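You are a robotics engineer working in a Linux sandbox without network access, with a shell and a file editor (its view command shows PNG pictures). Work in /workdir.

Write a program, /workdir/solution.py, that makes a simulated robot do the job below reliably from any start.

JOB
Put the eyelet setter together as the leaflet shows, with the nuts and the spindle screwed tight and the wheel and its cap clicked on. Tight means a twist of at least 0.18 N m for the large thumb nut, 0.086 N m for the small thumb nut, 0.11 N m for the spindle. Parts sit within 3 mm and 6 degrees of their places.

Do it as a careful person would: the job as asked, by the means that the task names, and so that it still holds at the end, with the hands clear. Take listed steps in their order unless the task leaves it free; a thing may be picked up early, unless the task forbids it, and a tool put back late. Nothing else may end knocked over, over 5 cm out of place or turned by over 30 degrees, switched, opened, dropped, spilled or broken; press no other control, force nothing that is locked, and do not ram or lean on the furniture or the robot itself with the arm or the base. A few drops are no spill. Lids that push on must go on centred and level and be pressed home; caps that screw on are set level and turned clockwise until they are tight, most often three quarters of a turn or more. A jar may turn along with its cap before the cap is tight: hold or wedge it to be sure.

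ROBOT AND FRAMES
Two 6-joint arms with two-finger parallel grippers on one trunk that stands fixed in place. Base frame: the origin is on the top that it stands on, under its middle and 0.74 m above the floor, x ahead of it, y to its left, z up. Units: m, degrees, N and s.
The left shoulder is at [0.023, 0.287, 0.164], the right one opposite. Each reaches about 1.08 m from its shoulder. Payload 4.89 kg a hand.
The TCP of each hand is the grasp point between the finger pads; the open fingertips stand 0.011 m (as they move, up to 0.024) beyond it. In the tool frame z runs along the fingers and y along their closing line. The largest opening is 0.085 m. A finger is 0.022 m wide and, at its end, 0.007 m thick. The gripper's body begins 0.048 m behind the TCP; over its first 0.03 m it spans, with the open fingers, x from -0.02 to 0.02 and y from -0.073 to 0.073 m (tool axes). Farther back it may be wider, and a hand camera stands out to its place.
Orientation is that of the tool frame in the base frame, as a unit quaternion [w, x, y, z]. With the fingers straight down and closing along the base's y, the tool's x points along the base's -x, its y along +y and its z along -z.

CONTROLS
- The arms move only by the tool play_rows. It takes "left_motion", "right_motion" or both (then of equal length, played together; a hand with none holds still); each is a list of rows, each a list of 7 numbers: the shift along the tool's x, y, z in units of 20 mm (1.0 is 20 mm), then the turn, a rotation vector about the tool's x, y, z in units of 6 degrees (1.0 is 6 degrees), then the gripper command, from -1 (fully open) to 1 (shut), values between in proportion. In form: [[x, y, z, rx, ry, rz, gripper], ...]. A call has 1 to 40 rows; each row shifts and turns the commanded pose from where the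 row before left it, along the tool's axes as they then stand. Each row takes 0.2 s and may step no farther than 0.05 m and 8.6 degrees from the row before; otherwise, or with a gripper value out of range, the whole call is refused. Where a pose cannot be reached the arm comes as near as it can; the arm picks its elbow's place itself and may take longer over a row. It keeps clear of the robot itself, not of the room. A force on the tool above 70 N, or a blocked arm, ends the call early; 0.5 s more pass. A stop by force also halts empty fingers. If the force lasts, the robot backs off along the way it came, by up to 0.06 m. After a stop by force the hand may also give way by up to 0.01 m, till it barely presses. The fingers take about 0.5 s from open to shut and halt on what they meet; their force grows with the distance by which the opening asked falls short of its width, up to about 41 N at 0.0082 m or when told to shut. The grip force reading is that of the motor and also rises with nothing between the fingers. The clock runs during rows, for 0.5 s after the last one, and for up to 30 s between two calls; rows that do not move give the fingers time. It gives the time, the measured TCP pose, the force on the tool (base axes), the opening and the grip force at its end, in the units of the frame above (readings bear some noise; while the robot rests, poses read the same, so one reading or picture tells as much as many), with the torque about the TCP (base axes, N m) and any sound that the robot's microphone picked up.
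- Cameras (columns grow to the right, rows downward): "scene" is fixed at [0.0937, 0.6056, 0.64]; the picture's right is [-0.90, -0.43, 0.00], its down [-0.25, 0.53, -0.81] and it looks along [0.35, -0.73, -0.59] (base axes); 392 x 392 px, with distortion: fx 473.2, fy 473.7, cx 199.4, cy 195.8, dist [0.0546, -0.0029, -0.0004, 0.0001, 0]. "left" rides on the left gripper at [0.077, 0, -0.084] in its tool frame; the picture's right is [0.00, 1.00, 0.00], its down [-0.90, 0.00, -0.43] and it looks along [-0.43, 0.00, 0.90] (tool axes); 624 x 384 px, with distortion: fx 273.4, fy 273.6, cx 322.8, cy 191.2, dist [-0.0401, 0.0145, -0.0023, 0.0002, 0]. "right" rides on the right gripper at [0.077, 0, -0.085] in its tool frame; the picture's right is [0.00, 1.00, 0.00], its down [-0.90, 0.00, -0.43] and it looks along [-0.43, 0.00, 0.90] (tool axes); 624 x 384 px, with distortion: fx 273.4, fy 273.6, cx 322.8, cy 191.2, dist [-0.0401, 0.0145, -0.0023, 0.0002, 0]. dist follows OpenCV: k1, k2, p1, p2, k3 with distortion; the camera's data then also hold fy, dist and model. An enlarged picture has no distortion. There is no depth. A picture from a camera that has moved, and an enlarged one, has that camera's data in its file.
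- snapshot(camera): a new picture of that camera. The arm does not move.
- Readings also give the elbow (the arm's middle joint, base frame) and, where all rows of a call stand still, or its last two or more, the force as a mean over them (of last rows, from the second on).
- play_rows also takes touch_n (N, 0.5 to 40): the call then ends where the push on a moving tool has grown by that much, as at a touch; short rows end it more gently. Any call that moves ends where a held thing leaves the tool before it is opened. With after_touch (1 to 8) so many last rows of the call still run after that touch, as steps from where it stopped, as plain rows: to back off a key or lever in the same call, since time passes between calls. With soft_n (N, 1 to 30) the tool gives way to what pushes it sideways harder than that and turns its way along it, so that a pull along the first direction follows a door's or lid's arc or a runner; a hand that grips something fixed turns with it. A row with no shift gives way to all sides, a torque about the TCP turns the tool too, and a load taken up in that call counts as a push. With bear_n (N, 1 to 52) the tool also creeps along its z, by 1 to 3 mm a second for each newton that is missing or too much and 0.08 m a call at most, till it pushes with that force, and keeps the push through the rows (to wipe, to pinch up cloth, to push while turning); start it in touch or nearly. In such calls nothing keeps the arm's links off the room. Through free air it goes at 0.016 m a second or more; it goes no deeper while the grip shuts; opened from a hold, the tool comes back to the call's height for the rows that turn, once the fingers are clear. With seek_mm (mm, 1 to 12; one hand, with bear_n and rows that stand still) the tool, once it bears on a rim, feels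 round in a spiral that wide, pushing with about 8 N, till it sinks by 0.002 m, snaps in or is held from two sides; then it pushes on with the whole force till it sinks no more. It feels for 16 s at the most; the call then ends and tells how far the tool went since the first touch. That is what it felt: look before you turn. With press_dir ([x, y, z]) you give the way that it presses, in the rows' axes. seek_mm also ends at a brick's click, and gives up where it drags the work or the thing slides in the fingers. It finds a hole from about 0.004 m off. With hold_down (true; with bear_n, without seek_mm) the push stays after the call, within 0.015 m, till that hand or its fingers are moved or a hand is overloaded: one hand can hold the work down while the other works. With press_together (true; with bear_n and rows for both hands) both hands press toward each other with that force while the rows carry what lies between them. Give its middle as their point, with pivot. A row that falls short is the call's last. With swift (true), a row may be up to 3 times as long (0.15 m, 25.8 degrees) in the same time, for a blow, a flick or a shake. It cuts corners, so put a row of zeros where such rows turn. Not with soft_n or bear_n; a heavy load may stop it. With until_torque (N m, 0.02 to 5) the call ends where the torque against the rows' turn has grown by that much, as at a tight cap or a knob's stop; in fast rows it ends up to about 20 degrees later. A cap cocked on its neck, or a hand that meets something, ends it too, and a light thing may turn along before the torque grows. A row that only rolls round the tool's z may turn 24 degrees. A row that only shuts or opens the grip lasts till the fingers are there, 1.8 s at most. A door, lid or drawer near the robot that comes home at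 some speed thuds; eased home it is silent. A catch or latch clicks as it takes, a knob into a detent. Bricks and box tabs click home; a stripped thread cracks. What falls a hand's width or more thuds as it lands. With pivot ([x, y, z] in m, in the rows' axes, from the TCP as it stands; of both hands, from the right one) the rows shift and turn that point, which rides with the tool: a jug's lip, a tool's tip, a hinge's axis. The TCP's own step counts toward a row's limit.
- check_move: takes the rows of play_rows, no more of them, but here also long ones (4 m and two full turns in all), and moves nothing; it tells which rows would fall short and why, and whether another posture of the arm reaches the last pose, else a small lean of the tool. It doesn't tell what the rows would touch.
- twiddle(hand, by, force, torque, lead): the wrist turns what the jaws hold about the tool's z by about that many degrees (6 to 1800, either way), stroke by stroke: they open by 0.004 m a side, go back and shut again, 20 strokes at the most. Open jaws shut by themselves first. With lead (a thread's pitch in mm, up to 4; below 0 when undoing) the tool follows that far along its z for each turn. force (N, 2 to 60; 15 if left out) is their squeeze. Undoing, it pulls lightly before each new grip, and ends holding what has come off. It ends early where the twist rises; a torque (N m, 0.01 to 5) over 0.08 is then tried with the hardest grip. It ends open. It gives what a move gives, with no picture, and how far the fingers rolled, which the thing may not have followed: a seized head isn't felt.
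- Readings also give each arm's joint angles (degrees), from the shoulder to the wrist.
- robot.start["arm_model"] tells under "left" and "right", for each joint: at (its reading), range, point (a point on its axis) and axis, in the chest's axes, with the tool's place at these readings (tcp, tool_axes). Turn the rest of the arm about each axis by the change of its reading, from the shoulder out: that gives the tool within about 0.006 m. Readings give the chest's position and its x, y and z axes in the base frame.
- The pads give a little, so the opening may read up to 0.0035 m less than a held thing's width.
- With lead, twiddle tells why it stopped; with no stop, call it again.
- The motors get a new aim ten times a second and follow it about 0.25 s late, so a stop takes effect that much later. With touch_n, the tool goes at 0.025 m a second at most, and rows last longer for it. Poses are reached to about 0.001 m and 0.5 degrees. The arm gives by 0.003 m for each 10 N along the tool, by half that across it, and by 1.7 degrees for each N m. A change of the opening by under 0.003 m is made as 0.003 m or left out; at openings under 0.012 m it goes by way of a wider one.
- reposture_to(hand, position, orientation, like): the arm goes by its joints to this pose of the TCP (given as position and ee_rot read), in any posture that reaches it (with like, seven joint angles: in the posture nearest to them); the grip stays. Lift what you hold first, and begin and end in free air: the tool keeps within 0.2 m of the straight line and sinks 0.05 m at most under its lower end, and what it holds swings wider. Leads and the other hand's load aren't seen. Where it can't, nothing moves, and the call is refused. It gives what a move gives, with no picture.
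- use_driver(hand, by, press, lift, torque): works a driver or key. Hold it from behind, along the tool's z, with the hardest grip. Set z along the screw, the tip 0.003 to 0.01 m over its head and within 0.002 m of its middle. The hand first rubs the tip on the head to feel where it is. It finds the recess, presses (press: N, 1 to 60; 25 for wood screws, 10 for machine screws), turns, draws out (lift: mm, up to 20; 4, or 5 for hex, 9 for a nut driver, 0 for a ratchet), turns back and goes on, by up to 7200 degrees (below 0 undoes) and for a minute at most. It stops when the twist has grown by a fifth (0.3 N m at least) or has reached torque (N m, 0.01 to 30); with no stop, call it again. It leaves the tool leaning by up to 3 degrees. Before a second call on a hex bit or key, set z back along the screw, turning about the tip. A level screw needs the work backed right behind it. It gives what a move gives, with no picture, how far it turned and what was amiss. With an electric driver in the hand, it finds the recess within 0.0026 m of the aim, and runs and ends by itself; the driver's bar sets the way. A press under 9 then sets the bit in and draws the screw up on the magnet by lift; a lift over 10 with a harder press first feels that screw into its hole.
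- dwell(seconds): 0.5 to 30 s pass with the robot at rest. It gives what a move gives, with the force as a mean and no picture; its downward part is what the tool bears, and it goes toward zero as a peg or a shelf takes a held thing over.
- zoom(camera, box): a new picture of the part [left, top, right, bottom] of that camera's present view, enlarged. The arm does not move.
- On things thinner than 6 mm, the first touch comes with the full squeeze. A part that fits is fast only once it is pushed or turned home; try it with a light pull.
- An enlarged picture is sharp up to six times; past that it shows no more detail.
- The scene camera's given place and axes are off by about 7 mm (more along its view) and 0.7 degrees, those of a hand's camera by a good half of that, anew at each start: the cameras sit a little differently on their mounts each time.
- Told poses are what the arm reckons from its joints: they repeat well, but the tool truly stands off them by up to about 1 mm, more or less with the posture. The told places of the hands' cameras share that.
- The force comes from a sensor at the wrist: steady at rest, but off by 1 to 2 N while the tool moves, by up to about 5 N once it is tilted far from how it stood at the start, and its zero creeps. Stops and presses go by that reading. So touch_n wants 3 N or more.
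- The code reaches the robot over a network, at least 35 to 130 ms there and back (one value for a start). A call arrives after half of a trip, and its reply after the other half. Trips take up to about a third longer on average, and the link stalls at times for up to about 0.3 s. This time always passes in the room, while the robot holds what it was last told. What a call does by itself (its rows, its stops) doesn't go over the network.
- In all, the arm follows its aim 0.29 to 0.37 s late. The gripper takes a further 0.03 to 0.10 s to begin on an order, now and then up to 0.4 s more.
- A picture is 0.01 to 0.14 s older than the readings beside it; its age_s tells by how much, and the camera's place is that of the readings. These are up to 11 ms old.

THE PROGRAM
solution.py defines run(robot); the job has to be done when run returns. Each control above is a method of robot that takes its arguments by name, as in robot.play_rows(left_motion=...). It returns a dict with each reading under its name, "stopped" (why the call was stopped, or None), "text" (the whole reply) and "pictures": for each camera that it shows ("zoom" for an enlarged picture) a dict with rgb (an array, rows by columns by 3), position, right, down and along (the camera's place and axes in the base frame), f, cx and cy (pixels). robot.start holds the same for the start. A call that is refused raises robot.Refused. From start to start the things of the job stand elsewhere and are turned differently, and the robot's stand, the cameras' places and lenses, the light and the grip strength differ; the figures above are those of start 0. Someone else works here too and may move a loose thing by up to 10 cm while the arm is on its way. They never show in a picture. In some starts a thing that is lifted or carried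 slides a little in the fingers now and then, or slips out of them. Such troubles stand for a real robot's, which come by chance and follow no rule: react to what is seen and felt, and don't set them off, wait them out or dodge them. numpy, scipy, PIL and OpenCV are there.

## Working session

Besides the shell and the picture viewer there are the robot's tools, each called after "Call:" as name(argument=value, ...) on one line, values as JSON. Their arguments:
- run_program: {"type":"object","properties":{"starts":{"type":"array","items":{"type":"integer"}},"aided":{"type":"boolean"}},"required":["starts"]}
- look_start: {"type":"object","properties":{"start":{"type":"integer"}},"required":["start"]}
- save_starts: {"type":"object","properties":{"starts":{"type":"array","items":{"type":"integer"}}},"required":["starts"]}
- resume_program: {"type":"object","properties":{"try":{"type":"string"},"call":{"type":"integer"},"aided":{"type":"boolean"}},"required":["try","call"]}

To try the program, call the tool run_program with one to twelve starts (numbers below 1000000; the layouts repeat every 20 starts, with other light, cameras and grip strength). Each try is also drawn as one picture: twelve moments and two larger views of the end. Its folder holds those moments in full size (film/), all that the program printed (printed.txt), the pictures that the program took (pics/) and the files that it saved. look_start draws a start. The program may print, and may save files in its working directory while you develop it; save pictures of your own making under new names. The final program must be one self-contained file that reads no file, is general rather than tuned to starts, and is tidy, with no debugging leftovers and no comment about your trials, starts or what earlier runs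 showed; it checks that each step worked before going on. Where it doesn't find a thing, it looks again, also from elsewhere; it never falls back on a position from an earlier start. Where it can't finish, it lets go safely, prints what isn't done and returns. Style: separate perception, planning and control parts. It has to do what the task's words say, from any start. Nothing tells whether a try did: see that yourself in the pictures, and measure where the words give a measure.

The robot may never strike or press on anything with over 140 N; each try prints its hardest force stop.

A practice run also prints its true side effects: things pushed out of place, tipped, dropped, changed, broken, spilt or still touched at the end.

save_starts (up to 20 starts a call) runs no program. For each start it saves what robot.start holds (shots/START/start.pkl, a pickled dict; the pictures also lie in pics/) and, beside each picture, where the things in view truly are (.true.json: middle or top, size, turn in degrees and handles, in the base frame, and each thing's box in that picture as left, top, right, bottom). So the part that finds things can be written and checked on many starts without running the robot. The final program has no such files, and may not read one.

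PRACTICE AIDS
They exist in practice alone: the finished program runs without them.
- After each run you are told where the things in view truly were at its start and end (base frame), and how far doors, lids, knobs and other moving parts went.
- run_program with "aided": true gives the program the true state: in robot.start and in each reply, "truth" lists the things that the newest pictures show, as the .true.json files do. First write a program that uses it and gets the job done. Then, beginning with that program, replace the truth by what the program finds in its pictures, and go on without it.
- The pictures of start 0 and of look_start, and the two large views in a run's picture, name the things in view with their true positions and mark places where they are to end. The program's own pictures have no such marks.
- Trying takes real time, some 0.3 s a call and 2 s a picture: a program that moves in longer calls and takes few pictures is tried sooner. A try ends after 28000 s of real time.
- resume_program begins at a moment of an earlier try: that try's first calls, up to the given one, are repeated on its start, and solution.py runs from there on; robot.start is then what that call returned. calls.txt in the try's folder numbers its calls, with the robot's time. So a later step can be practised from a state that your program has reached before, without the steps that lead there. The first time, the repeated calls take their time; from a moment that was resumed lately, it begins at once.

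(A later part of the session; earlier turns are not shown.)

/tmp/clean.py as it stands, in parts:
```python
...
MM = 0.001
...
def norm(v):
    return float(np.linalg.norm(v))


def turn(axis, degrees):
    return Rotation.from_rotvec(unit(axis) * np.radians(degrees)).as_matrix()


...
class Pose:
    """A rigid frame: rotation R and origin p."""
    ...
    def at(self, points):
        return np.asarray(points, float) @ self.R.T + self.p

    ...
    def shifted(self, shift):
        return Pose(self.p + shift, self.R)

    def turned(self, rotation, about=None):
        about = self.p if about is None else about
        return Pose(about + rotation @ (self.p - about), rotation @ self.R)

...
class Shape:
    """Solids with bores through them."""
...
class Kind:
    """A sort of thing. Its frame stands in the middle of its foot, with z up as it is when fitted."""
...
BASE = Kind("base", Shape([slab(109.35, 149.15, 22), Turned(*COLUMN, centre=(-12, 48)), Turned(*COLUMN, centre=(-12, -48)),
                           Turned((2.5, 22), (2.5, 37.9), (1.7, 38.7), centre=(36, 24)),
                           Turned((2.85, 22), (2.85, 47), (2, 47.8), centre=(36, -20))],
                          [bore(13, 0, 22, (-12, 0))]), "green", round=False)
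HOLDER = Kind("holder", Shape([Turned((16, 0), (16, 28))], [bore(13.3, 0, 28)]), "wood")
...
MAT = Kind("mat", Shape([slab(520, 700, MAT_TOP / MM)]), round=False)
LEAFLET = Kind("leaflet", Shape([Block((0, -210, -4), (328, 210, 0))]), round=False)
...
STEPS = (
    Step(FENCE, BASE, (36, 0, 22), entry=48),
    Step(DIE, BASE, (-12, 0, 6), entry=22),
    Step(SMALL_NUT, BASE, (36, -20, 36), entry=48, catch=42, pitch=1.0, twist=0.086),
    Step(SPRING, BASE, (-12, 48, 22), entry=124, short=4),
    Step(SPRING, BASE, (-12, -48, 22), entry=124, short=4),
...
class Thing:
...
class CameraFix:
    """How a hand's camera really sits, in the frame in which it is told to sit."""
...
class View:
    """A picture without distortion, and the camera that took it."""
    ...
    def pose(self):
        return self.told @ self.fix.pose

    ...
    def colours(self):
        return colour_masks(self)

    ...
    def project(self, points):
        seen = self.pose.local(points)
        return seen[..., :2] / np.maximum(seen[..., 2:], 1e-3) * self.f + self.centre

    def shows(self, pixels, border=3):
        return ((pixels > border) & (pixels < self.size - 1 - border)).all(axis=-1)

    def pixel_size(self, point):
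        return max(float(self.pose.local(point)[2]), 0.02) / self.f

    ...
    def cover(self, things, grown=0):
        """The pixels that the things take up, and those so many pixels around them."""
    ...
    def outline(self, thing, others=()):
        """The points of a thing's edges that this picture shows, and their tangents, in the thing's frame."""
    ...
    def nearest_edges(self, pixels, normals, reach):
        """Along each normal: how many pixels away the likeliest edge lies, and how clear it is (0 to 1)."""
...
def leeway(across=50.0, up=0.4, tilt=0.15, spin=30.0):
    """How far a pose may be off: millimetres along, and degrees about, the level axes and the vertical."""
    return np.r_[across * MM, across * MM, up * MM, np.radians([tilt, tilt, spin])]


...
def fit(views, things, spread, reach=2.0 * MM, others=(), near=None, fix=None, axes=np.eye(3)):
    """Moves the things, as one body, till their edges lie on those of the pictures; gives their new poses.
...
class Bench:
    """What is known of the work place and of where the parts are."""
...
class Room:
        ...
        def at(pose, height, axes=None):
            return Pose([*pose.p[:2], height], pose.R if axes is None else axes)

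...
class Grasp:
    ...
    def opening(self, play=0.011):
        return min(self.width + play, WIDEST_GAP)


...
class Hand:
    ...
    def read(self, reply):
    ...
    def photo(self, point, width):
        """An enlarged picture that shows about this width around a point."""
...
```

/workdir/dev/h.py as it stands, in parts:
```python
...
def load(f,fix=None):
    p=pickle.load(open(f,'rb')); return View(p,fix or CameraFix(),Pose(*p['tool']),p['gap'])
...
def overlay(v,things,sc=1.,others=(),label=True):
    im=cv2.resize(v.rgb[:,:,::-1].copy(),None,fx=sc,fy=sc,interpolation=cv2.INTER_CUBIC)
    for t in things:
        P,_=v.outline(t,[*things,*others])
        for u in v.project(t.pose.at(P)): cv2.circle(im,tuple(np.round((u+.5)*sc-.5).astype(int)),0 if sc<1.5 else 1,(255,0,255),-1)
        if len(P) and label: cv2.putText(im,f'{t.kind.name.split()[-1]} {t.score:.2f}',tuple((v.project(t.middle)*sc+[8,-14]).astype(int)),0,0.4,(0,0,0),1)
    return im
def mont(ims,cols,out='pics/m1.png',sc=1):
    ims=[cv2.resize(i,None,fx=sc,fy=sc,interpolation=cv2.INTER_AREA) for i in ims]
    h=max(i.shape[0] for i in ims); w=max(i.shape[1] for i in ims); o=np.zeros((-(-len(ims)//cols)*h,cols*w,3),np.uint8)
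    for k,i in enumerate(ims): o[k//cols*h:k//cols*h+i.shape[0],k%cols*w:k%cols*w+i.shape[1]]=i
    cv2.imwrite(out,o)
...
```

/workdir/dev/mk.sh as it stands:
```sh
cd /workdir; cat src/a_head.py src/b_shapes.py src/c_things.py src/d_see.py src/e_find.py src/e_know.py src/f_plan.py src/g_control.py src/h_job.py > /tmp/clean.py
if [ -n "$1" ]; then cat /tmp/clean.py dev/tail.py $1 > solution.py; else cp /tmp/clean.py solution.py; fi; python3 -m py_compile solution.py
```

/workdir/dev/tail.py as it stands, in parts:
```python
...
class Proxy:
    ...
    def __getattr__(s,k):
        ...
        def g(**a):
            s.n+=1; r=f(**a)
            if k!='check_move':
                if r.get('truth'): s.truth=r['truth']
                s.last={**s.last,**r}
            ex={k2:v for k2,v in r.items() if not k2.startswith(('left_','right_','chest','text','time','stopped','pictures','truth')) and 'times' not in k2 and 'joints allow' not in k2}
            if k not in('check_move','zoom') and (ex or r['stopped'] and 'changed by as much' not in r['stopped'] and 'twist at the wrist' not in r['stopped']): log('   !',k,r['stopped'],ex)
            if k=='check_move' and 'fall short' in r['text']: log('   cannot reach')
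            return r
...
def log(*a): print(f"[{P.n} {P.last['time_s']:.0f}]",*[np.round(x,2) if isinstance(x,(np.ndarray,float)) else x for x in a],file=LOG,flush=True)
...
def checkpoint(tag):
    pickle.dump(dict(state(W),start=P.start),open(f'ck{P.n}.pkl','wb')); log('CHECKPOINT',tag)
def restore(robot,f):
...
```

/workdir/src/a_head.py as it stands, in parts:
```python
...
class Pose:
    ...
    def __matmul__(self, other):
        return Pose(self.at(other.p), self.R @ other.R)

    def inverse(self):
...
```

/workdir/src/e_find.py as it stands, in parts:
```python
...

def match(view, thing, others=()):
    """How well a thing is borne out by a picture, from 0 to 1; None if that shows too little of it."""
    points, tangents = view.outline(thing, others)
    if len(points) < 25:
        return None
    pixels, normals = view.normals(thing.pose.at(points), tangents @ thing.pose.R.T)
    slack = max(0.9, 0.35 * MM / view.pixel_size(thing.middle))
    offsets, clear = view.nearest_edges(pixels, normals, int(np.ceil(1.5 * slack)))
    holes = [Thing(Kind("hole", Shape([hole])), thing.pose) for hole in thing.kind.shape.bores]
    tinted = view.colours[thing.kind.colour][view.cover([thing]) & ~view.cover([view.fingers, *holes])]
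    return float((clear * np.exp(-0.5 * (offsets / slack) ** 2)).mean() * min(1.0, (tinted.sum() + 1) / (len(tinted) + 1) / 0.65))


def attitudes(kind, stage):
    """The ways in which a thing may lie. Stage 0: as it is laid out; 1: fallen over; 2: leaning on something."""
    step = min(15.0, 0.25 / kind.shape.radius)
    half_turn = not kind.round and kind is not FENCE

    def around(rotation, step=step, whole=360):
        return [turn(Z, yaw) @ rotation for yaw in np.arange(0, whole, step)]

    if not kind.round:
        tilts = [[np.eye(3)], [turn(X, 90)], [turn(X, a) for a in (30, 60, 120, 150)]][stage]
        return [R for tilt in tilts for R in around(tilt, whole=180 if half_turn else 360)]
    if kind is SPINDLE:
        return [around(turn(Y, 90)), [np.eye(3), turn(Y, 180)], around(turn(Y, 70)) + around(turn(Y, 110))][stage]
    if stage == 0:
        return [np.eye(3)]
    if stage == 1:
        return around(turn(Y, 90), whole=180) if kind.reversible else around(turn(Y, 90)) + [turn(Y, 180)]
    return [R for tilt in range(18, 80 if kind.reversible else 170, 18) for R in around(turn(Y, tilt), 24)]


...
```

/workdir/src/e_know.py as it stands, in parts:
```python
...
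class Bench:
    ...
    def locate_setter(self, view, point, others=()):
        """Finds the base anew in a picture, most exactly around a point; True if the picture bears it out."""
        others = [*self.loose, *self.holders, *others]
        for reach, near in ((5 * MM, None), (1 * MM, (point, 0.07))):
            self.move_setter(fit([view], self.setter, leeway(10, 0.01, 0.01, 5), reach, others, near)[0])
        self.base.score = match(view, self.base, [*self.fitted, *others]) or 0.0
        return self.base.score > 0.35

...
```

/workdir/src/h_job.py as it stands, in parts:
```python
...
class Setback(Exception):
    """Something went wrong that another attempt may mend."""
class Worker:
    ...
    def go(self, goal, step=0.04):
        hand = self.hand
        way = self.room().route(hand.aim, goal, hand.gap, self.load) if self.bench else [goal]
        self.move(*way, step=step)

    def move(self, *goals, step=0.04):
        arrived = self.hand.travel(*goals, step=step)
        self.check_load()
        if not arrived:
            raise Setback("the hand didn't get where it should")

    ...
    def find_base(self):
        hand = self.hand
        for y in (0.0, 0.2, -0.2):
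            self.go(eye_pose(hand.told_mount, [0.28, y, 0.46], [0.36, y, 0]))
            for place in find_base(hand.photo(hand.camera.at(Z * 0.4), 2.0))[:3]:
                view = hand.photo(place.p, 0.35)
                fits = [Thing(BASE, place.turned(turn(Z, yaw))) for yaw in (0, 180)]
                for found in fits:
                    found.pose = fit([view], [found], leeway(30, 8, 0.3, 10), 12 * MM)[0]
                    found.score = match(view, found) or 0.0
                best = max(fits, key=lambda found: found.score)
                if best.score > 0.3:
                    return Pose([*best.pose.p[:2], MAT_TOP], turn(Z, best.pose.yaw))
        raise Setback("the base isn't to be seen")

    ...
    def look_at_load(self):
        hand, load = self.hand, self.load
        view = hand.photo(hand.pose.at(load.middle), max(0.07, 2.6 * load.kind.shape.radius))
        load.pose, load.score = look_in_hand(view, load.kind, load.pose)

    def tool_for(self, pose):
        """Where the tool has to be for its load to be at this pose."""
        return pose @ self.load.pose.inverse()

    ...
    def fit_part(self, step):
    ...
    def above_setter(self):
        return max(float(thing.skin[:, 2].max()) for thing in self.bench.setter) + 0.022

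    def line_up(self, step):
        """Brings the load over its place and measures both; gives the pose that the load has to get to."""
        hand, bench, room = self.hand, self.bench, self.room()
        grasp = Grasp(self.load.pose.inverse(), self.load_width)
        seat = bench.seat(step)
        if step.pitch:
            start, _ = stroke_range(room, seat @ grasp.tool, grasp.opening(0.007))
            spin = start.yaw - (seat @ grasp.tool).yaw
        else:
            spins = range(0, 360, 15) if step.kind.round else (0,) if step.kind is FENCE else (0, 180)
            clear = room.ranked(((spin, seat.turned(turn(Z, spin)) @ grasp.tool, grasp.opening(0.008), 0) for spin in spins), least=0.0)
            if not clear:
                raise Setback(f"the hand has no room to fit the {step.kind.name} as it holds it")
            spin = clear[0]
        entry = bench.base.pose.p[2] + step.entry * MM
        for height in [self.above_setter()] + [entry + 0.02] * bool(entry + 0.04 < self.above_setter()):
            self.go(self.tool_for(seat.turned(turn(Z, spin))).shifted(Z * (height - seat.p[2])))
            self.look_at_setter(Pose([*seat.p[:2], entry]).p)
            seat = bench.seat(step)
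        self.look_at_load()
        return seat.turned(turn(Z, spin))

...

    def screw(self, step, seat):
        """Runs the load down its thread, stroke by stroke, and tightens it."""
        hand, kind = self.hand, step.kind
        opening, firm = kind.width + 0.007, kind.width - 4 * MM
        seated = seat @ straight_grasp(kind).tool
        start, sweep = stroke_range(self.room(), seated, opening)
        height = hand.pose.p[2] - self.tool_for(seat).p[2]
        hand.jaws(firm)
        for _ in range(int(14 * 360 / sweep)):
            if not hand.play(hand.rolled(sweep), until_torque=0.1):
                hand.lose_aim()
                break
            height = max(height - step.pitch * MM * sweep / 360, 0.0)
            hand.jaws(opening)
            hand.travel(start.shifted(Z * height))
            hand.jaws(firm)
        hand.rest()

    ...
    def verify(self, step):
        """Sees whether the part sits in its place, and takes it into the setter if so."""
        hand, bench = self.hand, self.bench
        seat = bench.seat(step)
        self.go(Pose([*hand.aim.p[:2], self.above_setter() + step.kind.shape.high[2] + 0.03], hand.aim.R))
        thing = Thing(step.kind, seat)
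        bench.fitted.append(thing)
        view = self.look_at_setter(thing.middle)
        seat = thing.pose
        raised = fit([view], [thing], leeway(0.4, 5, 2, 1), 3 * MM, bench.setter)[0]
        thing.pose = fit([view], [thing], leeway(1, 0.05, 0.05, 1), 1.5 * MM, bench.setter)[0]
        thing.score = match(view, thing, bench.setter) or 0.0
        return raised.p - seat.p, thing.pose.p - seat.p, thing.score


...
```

```bash
cd /workdir && cat > dev/r1.py <<'E'
def run(robot):
    w=restore(robot,'/workdir/runs/017_start0/ck187.pkl')
    try:
        for step in STEPS[3:]: w.fit_part(step)
        checkpoint('end')
    except Exception: log(traceback.format_exc()); print('failed')
E
sed -i "s/and 'twist at the wrist' not in r\['stopped'\]/and 'torque grew' not in r['stopped']/" dev/tail.py; sh dev/mk.sh dev/r1.py; tail -2 runs/017_start0/calls.txt; head -2 runs/017_start0/calls.txt
```

```text
186 272.7 s play_rows
187 272.9 s zoom
1 2.4 s play_rows
2 4.6 s play_rows
```

Call:
resume_program(try="017_start0", call=187)

```text
start 0: the program ran to its end; ended at 330 s after 31 calls; force stops 0; side effects: press spring is still touched; picture: runs/018_start0/film.png
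truly, at the start (base frame, m): lower die middle [0.48, -0.005, 0.037], turned -90.0 degrees; cloth fence middle [0.27, -0.14, 0.016], turned -87.0 degrees; return spring middle [0.414, 0.175, 0.029], turned -161.0 degrees; buffer middle [0.232, 0.113, 0.015], turned 59.0 degrees; return spring middle [0.427, -0.306, 0.029], turned -54.0 degrees; buffer middle [0.309, -0.247, 0.015], turned -107.0 degrees; ram plate middle [0.36, 0.162, 0.016], turned -87.0 degrees; top punch middle [0.499, -0.428, 0.028], turned -34.0 degrees; yoke middle [0.37, -0.43, 0.016], turned -18.0 degrees; large thumb nut middle [0.154, -0.114, 0.007], turned 50.0 degrees; large thumb nut middle [0.265, -0.275, 0.016], turned 90.0 degrees; small thumb nut middle [0.275, 0.141, 0.016], turned -168.0 degrees; spindle middle [0.491, -0.21, 0.022], turned -122.0 degrees; hand wheel middle [0.548, 0.169, 0.02], turned -26.0 degrees; hub cap middle [0.439, -0.254, 0.015], turned -122.0 degrees; leaflet middle [0.634, -0.14, 0.142], turned -90.0 degrees
truly, at the end (base frame, m): lower die middle [0.368, -0.14, 0.031], turned -75.0 degrees; cloth fence middle [0.416, -0.14, 0.038], turned -90.0 degrees; return spring middle [0.414, 0.176, 0.049], turned -161.0 degrees; buffer middle [0.232, 0.113, 0.015], turned 59.0 degrees; return spring middle [0.367, -0.092, 0.051], turned -23.0 degrees; buffer middle [0.309, -0.247, 0.015], turned -107.0 degrees; ram plate middle [0.36, 0.162, 0.016], turned -87.0 degrees; top punch middle [0.499, -0.428, 0.028], turned -34.0 degrees; yoke middle [0.37, -0.43, 0.016], turned -19.0 degrees; large thumb nut middle [0.154, -0.114, 0.007], turned 50.0 degrees; small thumb nut middle [0.416, -0.16, 0.052], turned 109.0 degrees; spindle middle [0.482, -0.204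, 0.022], turned 148.0 degrees; hand wheel middle [0.548, 0.169, 0.02], turned -26.0 degrees; hub cap middle [0.439, -0.254, 0.015], turned -122.0 degrees; setter base middle [0.38, -0.14, 0.071], turned -90.0 degrees; blue project board middle [0.47, -0.14, 0.019], turned -90.0 degrees
failed
```

```bash
cd /workdir && cat runs/018_start0/log.txt | cut -c1-200
```

```text
[187 273] CHECKPOINT 3 return spring
[191 283]  close return spring 0.6 [ 427.7 -306.     8.9] t0.2 y-1 moved [ 0.61 -0.78 -0.01]
[195 289]   feel False r [  47.1 -166.7   53.8] aim[0.4 0.2 0.1] roll2 F[-0.2  0.5  0.6] T[-0.05 -0.04  0.  ] gap30.4/0.0
[197 292]  picked r [  47.2 -166.7   73.8] aim[0.3 0.2 0.1] roll2 F[ 0.2  0.1 -1. ] T[ 0.    0.04 -0.01] gap20.4/41.0 lean 0.16
[199 295]  setter 0.71 moved [ 0.12 -0.86] 0.02
[200 295]  inhand 0.73 shift [-0.39  0.45  2.01] turn [-0.04 -1.63 -0.  ]
[204 308]   feel False r [-11.5  47.9  80.3] aim[-0.2 -0.1 -0.4] roll1 F[1.5 2.2 1.3] T[ 0.07 -0.11  0.  ] gap20.4/41.0
[208 313]  setter 0.72 moved [-0.16 -0.09] 0.06
[208 313]  verify (array([0.6, 0.5, 0. ]), array([-0.1,  0.1,  0. ]), 0.58)
[208 313] CHECKPOINT 4 return spring
[212 322]  close return spring 0.63 [413.5 175.9   8.8] t0.3 y-3 moved [0.02 1.3  0.01]
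[216 327]   feel False l [ 34.4 316.4  53.4] aim[-0.1 -0.1  0.4] roll-2 F[-0.1  0.4 -0.1] T[-0.05 -0.01 -0.02] gap30.4/0.2
[218 330]  picked l [ 34.2 316.2  73.3] aim[ 0.1 -0.   0.4] roll-1 F[-0.1  0.2 -1.3] T[-0.04  0.   -0.01] gap20.9/40.7 lean 0.23
[218 330] SETBACK the hand has no room to fit the return spring as it holds it
[218 330] Traceback (most recent call last):
  File "solution.py", line 1769, in run
    for step in STEPS[3:]: w.fit_part(step)
                           ~~~~~~~~~~^^^^^^
  File "solution.py", line 1717, in g
    r=f(*a,**k)
  File "solution.py", line 1586, in fit_part
    seat = self.line_up(step)
  File "solution.py", line 1612, in line_up
    raise Setback(f"the hand has no room to fit the {step.kind.name} as it holds it")
<run_path>.Setback: the hand has no room to fit the return spring as it holds it
```

```bash
cd /workdir && python3 - <<'E'
s=open('src/h_job.py').read()
s=s.replace("seat.turned(turn(Z, spin)) @ grasp.tool, grasp.opening(0.008), 0)","seat.shifted(Z * (step.short + 2) * MM).turned(turn(Z, spin)) @ grasp.tool, grasp.opening(0.008), 0)")
open('src/h_job.py','w').write(s)
E
cat > dev/res.sh <<'E'
# res.sh RUN CALL FIRST [LAST]: builds a program that resumes at a checkpoint
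cat > /tmp/r.py <<EE
def run(robot):
    w=restore(robot,'/workdir/runs/$1/ck$2.pkl')
    try:
        for step in STEPS[$3:$4]: w.fit_part(step)
        checkpoint('end')
    except Exception: log(traceback.format_exc()[-600:]); print('failed')
EE
sh /workdir/dev/mk.sh /tmp/r.py
E
sh dev/res.sh 018_start0 208 4
```

```text
(no output)
```

Call:
resume_program(try="018_start0", call=208)

```text
start 0: the program ran to its end; ended at 378 s after 38 calls; force stops 0; side effects: press ram is still touched; picture: runs/019_start0/film.png
truly, at the start (base frame, m): lower die middle [0.48, -0.005, 0.037], turned -90.0 degrees; cloth fence middle [0.27, -0.14, 0.016], turned -87.0 degrees; return spring middle [0.414, 0.175, 0.029], turned -161.0 degrees; buffer middle [0.232, 0.113, 0.015], turned 59.0 degrees; return spring middle [0.427, -0.306, 0.029], turned -54.0 degrees; buffer middle [0.309, -0.247, 0.015], turned -107.0 degrees; ram plate middle [0.36, 0.162, 0.016], turned -87.0 degrees; top punch middle [0.499, -0.428, 0.028], turned -34.0 degrees; yoke middle [0.37, -0.43, 0.016], turned -18.0 degrees; large thumb nut middle [0.154, -0.114, 0.007], turned 50.0 degrees; large thumb nut middle [0.265, -0.275, 0.016], turned 90.0 degrees; small thumb nut middle [0.275, 0.141, 0.016], turned -168.0 degrees; spindle middle [0.491, -0.21, 0.022], turned -122.0 degrees; hand wheel middle [0.548, 0.169, 0.02], turned -26.0 degrees; hub cap middle [0.439, -0.254, 0.015], turned -122.0 degrees; leaflet middle [0.634, -0.14, 0.142], turned -90.0 degrees
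truly, at the end (base frame, m): lower die middle [0.368, -0.14, 0.031], turned -75.0 degrees; cloth fence middle [0.416, -0.14, 0.038], turned -90.0 degrees; return spring middle [0.367, -0.188, 0.051], turned 170.0 degrees; buffer middle [0.232, 0.113, 0.015], turned 59.0 degrees; return spring middle [0.367, -0.092, 0.051], turned -23.0 degrees; buffer middle [0.309, -0.247, 0.015], turned -107.0 degrees; ram plate middle [0.367, -0.14, 0.161], turned -90.0 degrees; top punch middle [0.499, -0.428, 0.028], turned -34.0 degrees; yoke middle [0.37, -0.43, 0.016], turned -19.0 degrees; large thumb nut middle [0.154, -0.114, 0.007], turned 50.0 degrees; large thumb nut middle [0.265, -0.275, 0.016], turned 90.0 degrees; small thumb nut middle [0.416, -0.16, 0.052], turned 109.0 degrees; spindle middle [0.482, -0.204, 0.022], turned 148.0 degrees; hand wheel middle [0.548, 0.169, 0.02], turned -26.0 degrees; hub cap middle [0.439, -0.254, 0.015], turned -122.0 degrees; setter base middle [0.38, -0.14, 0.071], turned -90.0 degrees
failed
```

```bash
cd /workdir && cat runs/019_start0/log.txt | cut -c1-200 | tail -22; cat > dev/show.py <<'E'
exec(open('/workdir/dev/h.py').read())
KINDS={k.name:k for k in [s.kind for s in STEPS]+[BASE,HOLDER,MAT,LEAFLET]}
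def upk(t): return t and Thing(KINDS[t[0]],Pose(t[1],t[2]),t[3])
def loadv(f):
    p=pickle.load(open(f,'rb')); p['rgb']=cv2.imdecode(p['rgb'],1)
    v=View(p,CameraFix(Pose(*p['fix'])),Pose(*p['tool']),p['gap']); st=p['state']; b=None
    if st['bench']:
        b=Bench(upk(st['bench']['base']).pose,[[.06,.42],[.06,-.42]])
        for k,x in st['bench'].items(): setattr(b,k,[upk(t) for t in x] if isinstance(x,list) else upk(x))
    return v,b,upk(st['load'])
if __name__=='__main__' and len(sys.argv)>2 and sys.argv[0].endswith('show.py'):
    ims=[]
    for n in sys.argv[2:]:
        raw=n.endswith('r'); v,b,l=loadv(glob.glob(f'runs/{sys.argv[1]}*/v{int(n.rstrip("r")):04d}.pkl')[0])
        T=[] if raw or not b else b.setter+b.loose+b.holders+([Thing(l.kind,v.tool@l.pose)] if l else [])
        ims.append(overlay(v,[t for t in T if v.shows(v.project(t.middle),-200)],label=False))
    mont(ims,2)
E
ls runs/019_start0/v*
```

```text
[235 362]  verify (array([-0.4, -0.5, -1.7]), array([-0.4, -0.4,  0. ]), 0.57)
[235 362] CHECKPOINT 5 ram plate
[238 366]  close ram plate 0.87 [359.7 162.9   9.1] t0.1 y93 moved [ 0.63  1.96 -0.06]
[242 372]   feel False l [-20.8 302.   25.7] aim[ 0.6 -0.3  0.6] roll-66 F[0.2 0.3 0.1] T[-0.05  0.03 -0.01] gap43.3/0.0
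[244 374]  picked l [-21.1 302.   46.5] aim[ 0.9 -0.4 -0.1] roll-66 F[ 0.   0.4 -2.1] T[-0.05  0.   -0.02] gap32.1/39.9 lean 0.16
[246 378]  setter 0.1 moved [ 0.51 -0.01] -0.32
[246 378] SETBACK the setter isn't where it was
[246 378] Traceback (most recent call last):
  File "solution.py", line 1769, in run
    for step in STEPS[4:]: w.fit_part(step)
                           ~~~~~~~~~~^^^^^^
  File "solution.py", line 1717, in g
    r=f(*a,**k)
  File "solution.py", line 1586, in fit_part
    seat = self.line_up(step)
  File "solution.py", line 1617, in line_up
    self.look_at_setter(Pose([*seat.p[:2], entry]).p)
    ~~~~~~~~~~~~~~~~~~~^^^^^^^^^^^^^^^^^^^^^^^^^^^^^^
  File "solution.py", line 1627, in look_at_setter
    raise Setback("the setter isn't where it was")
<run_path>.Setback: the setter isn't where it was

runs/019_start0/v0212.pkl
runs/019_start0/v0215.pkl
runs/019_start0/v0218.pkl
runs/019_start0/v0226.pkl
runs/019_start0/v0227.pkl
runs/019_start0/v0235.pkl
runs/019_start0/v0238.pkl
runs/019_start0/v0246.pkl
```

```bash
cd /workdir && OMP_NUM_THREADS=1 python3 dev/show.py 019 246r 246 227 235
```

```text
(no output)
```

View /workdir/pics/m1.png

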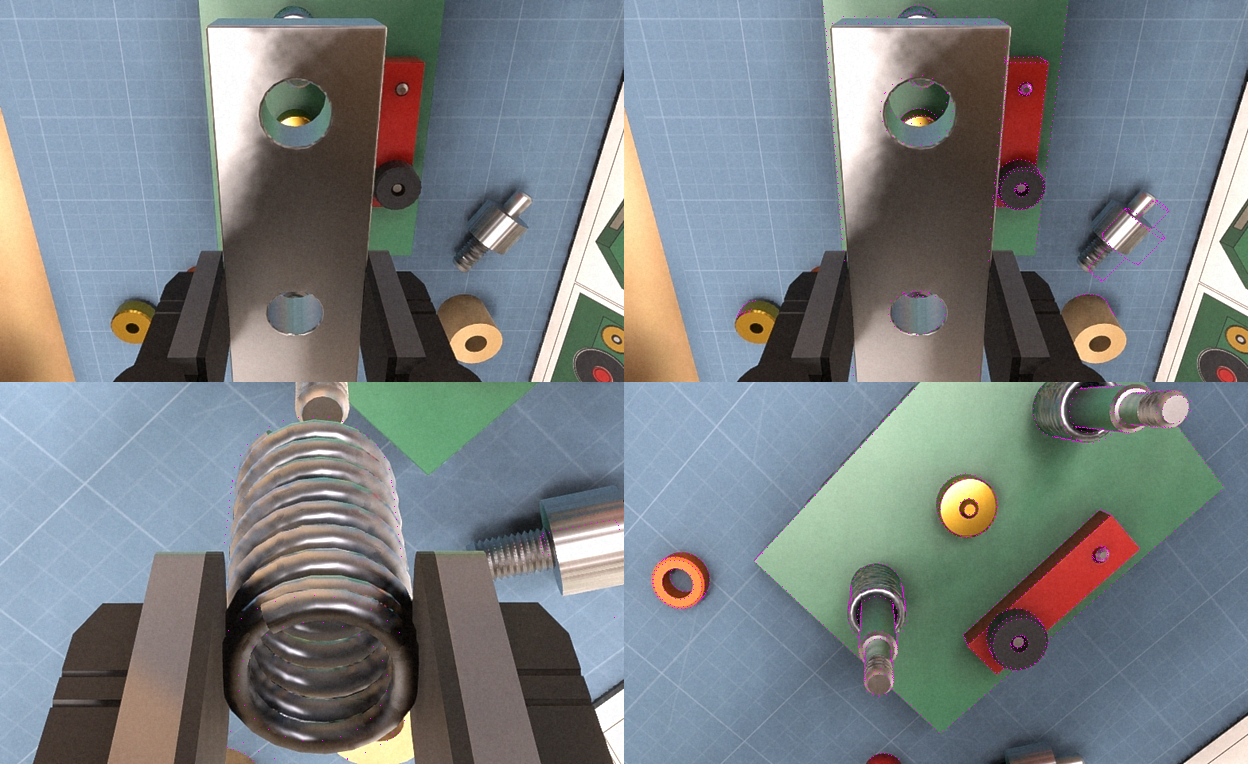

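```bash
cd /workdir && python3 - <<'E'
s=open('src/e_find.py').read()
a=s.index('def match('); b=s.index('def attitudes')
s=s[:a]+'''def edge_match(view, thing, others=()):
    """How much of a thing's outline a picture bears out, from 0 to 1; None if it shows too little of it."""
    points, tangents = view.outline(thing, others)
    if len(points) < 25:
        return None
    pixels, normals = view.normals(thing.pose.at(points), tangents @ thing.pose.R.T)
    slack = max(0.9, 0.35 * MM / view.pixel_size(thing.middle))
    offsets, clear = view.nearest_edges(pixels, normals, int(np.ceil(1.5 * slack)))
    return float((clear * np.exp(-0.5 * (offsets / slack) ** 2)).mean())


def match(view, thing, others=()):
    """The same, lowered where the colour is wrong."""
    edges = edge_match(view, thing, others)
    if edges is None:
        return None
    eye = view.pose.p
    before = [other for other in others if norm(other.middle - eye) < norm(thing.middle - eye) and other.kind.colour]
    holes = [Thing(Kind("hole", Shape([hole])), thing.pose) for hole in thing.kind.shape.bores]
    tinted = view.colours[thing.kind.colour][view.cover([thing]) & ~view.cover([view.fingers, *holes, *before])]
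    return edges * min(1.0, (tinted.sum() + 1) / (len(tinted) + 1) / 0.65)


'''+s[b:]
open('src/e_find.py','w').write(s)
s=open('src/e_know.py').read()
s=s.replace("self.base.score = match(view, self.base,","self.base.score = edge_match(view, self.base,")
s=s.replace("        found.score = match(view, found) or 0.0\n    best = max(fits[1:]","        found.score = edge_match(view, found) or 0.0\n    best = max(fits[1:]")
open('src/e_know.py','w').write(s)
s=open('src/h_job.py').read()
a=s.index("        entry = bench.base.pose.p[2] + step.entry * MM"); b=s.index("    def screw(")
s=s[:a]+'''        hover = Z * (self.above_setter() - seat.p[2])
        tool = self.tool_for(seat.turned(turn(Z, spin))).shifted(hover)
        self.go(tool.shifted(tool.R @ [-0.045, 0 if step.kind.shape.radius < 0.05 else 0.06, 0]))
        self.look_at_setter(seat.p + Z * (step.entry - step.place[2]) * MM)
        seat = bench.seat(step).turned(turn(Z, spin))
        self.move(self.tool_for(seat).shifted(hover))
        self.look_at_load()
        return seat

    def look_at_setter(self, point):
        hand, bench = self.hand, self.bench
        view = hand.photo((point + bench.base.middle) / 2, 0.26)
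        held = [Thing(self.load.kind, view.tool @ self.load.pose)] if self.load else []
        if not bench.locate_setter(view, point, held):
            raise Setback("the setter isn't where it was")
        return view

'''+s[b:]
s=s.replace("self.go(Pose([*hand.aim.p[:2], self.above_setter() + step.kind.shape.high[2] + 0.03], hand.aim.R))","height = self.above_setter() + step.kind.shape.high[2] + 0.03\n        self.go(Pose([*hand.aim.p[:2], height], hand.aim.R).shifted(-0.03 * hand.aim.R[:, 0]))")
open('src/h_job.py','w').write(s)
E
sh dev/res.sh 019_start0 235 5
```

```text
(no output)
```

Call:
resume_program(try="019_start0", call=235)

```text
start 0: the program ran to its end; ended at 379 s after 11 calls; force stops 0; side effects: press ram is still touched; picture: runs/020_start0/film.png
truly, at the start (base frame, m): lower die middle [0.48, -0.005, 0.037], turned -90.0 degrees; cloth fence middle [0.27, -0.14, 0.016], turned -87.0 degrees; return spring middle [0.414, 0.175, 0.029], turned -161.0 degrees; buffer middle [0.232, 0.113, 0.015], turned 59.0 degrees; return spring middle [0.427, -0.306, 0.029], turned -54.0 degrees; buffer middle [0.309, -0.247, 0.015], turned -107.0 degrees; ram plate middle [0.36, 0.162, 0.016], turned -87.0 degrees; top punch middle [0.499, -0.428, 0.028], turned -34.0 degrees; yoke middle [0.37, -0.43, 0.016], turned -18.0 degrees; large thumb nut middle [0.154, -0.114, 0.007], turned 50.0 degrees; large thumb nut middle [0.265, -0.275, 0.016], turned 90.0 degrees; small thumb nut middle [0.275, 0.141, 0.016], turned -168.0 degrees; spindle middle [0.491, -0.21, 0.022], turned -122.0 degrees; hand wheel middle [0.548, 0.169, 0.02], turned -26.0 degrees; hub cap middle [0.439, -0.254, 0.015], turned -122.0 degrees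; leaflet middle [0.634, -0.14, 0.142], turned -90.0 degrees
truly, at the end (base frame, m): lower die middle [0.368, -0.14, 0.031], turned -75.0 degrees; cloth fence middle [0.416, -0.14, 0.038], turned -90.0 degrees; return spring middle [0.367, -0.188, 0.051], turned 170.0 degrees; buffer middle [0.232, 0.113, 0.015], turned 59.0 degrees; return spring middle [0.367, -0.092, 0.051], turned -23.0 degrees; buffer middle [0.309, -0.247, 0.015], turned -107.0 degrees; ram plate middle [0.428, -0.185, 0.16], turned -90.0 degrees; top punch middle [0.499, -0.428, 0.028], turned -34.0 degrees; yoke middle [0.37, -0.43, 0.016], turned -19.0 degrees; large thumb nut middle [0.154, -0.114, 0.007], turned 50.0 degrees; large thumb nut middle [0.265, -0.275, 0.016], turned 90.0 degrees; small thumb nut middle [0.416, -0.16, 0.052], turned 109.0 degrees; spindle middle [0.482, -0.204, 0.022], turned 148.0 degrees; hand wheel middle [0.548, 0.169, 0.02], turned -26.0 degrees; hub cap middle [0.439, -0.254, 0.015], turned -122.0 degrees; setter base middle [0.38, -0.14, 0.071], turned -90.0 degrees
failed
```

```bash
cd /workdir && grep setter runs/020_start0/log.txt | head -2;  OMP_NUM_THREADS=1 python3 dev/show.py 020 246r 246
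```

```text
[246 378]  setter 0.29 moved [0.25 0.28] 0.14
[246 378] SETBACK the setter isn't where it was
```

View /workdir/pics/m1.png

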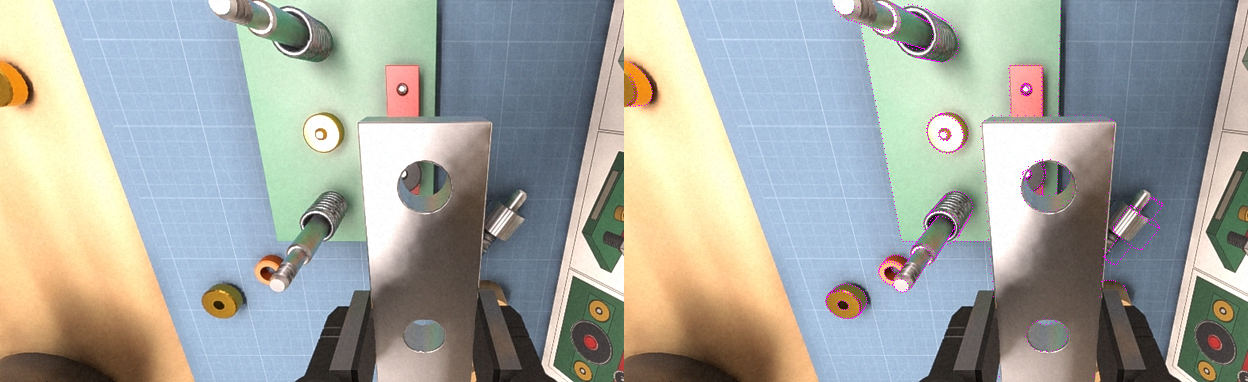

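```bash
cd /workdir && cat > /tmp/t.py <<'E'
exec(open('/workdir/dev/show.py').read())
v,b,l=loadv('runs/020_start0/v0246.pkl'); held=[Thing(l.kind,v.tool@l.pose)]
print(v.picture.get('age_s'), edge_match(v,b.base,b.fitted+held))
p0=b.base.pose
for sp in (leeway(10,.01,.01,5),leeway(10,5,.01,5),leeway(10,5,2,5)):
    t=Thing(BASE,fit([v],[b.base],sp,5*MM,b.fitted+held)[0]); print(np.round((t.pose.p-p0.p)/MM,2),t.pose.tilt,t.pose.yaw-p0.yaw,edge_match(v,t,b.fitted+held))
b.locate_setter(v,b.base.pose.at([-.012,0,.124]),held); print((b.base.pose.p-p0.p)/MM)
cv2.imwrite('pics/m1.png',overlay(v,b.setter+held,sc=3,label=False)[:900,600:1500])
E
OMP_NUM_THREADS=1 python3 /tmp/t.py
```

```text
0.093 0.6520071154181162
[0.11 0.17 0.  ] 0.016245484767473648 0.09273187428365179 0.6847690049172945
[0.18 0.17 0.35] 0.01599362078542872 0.06727079989268017 0.6960474330668756
[0.08 0.35 0.37] 0.15275511892444088 0.01615559900120636 0.6946261029923396
[0.24882271 0.27569544 0.00062495]
```

View /workdir/pics/m1.png

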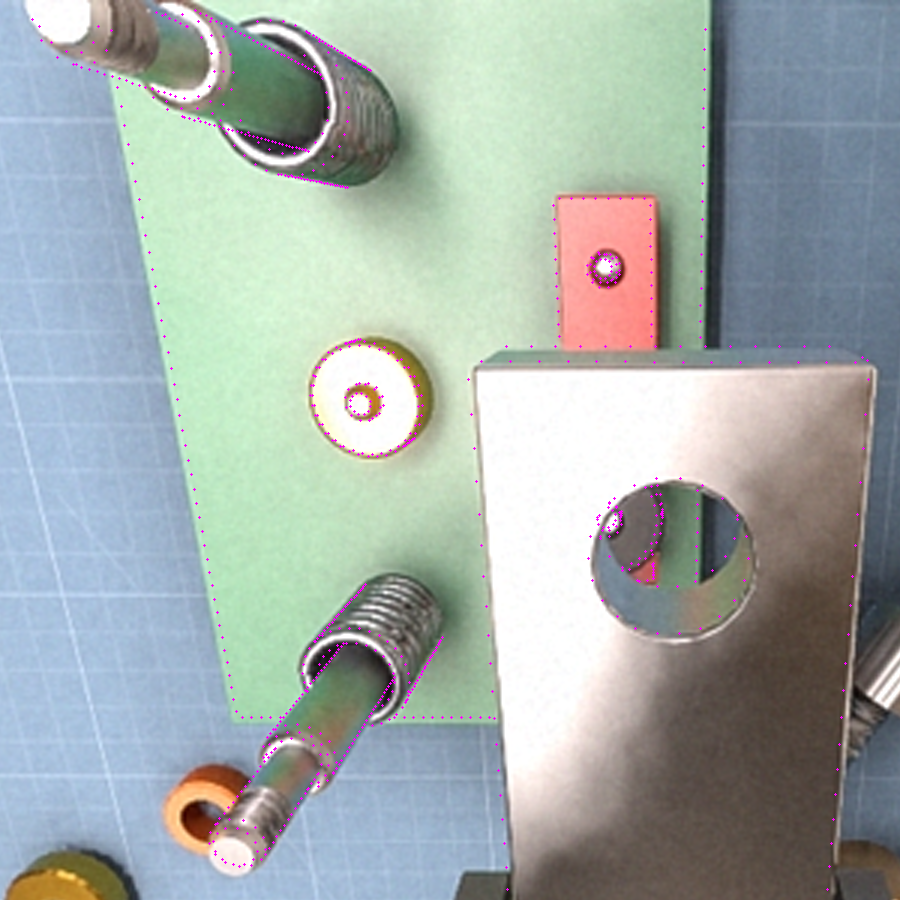

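```bash
cd /workdir && python3 - <<'E'
s=open('src/a_head.py').read()
s=s.replace('''        return Pose(self.at(other.p), self.R @ other.R)
''','''        R = self.R @ other.R
        return Pose(self.at(other.p), R @ (1.5 * np.eye(3) - 0.5 * R.T @ R))     # keeps rounding errors from growing
''')
open('src/a_head.py','w').write(s)
import pickle,numpy as np
for f in ('runs/018_start0/ck208.pkl','runs/019_start0/ck235.pkl'): print(np.linalg.svd(pickle.load(open(f,'rb'))['bench']['base'][2])[1]-1)
E
sh dev/res.sh 019_start0 235 5
```

```text
[-8.27289882e-06 -2.32175137e-05 -2.69869145e-05]
[-0.00066988 -0.00187887 -0.00218358]
```

Call:
resume_program(try="019_start0", call=235)

```text
start 0: the program ran to its end; ended at 680 s after 220 calls; force stops 0; side effects: none; picture: runs/021_start0/film.png
truly, at the start (base frame, m): lower die middle [0.48, -0.005, 0.037], turned -90.0 degrees; cloth fence middle [0.27, -0.14, 0.016], turned -87.0 degrees; return spring middle [0.414, 0.175, 0.029], turned -161.0 degrees; buffer middle [0.232, 0.113, 0.015], turned 59.0 degrees; return spring middle [0.427, -0.306, 0.029], turned -54.0 degrees; buffer middle [0.309, -0.247, 0.015], turned -107.0 degrees; ram plate middle [0.36, 0.162, 0.016], turned -87.0 degrees; top punch middle [0.499, -0.428, 0.028], turned -34.0 degrees; yoke middle [0.37, -0.43, 0.016], turned -18.0 degrees; large thumb nut middle [0.154, -0.114, 0.007], turned 50.0 degrees; large thumb nut middle [0.265, -0.275, 0.016], turned 90.0 degrees; small thumb nut middle [0.275, 0.141, 0.016], turned -168.0 degrees; spindle middle [0.491, -0.21, 0.022], turned -122.0 degrees; hand wheel middle [0.548, 0.169, 0.02], turned -26.0 degrees; hub cap middle [0.439, -0.254, 0.015], turned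 -122.0 degrees; leaflet middle [0.634, -0.14, 0.142], turned -90.0 degrees
truly, at the end (base frame, m): lower die middle [0.367, -0.14, 0.031], turned -74.0 degrees; cloth fence middle [0.415, -0.14, 0.038], turned -89.0 degrees; return spring middle [0.367, -0.188, 0.051], turned 171.0 degrees; return spring middle [0.366, -0.093, 0.051], turned -22.0 degrees; buffer middle [0.367, -0.093, 0.091], turned -92.0 degrees; ram plate middle [0.367, -0.141, 0.078], turned -89.0 degrees; top punch middle [0.367, -0.141, 0.078], turned 27.0 degrees; yoke middle [0.367, -0.141, 0.113], turned 91.0 degrees; large thumb nut middle [0.154, -0.114, 0.007], turned 50.0 degrees; large thumb nut middle [0.265, -0.275, 0.016], turned 90.0 degrees; small thumb nut middle [0.415, -0.16, 0.052], turned 110.0 degrees; spindle middle [0.482, -0.204, 0.022], turned 148.0 degrees; hand wheel middle [0.548, 0.169, 0.02], turned -26.0 degrees; hub cap middle [0.439, -0.254, 0.015], turned -121.0 degrees; setter base middle [0.379, -0.14, 0.071], turned -89.0 degrees; blue project board middle [0.47, -0.14, 0.019], turned -90.0 degrees
failed
```

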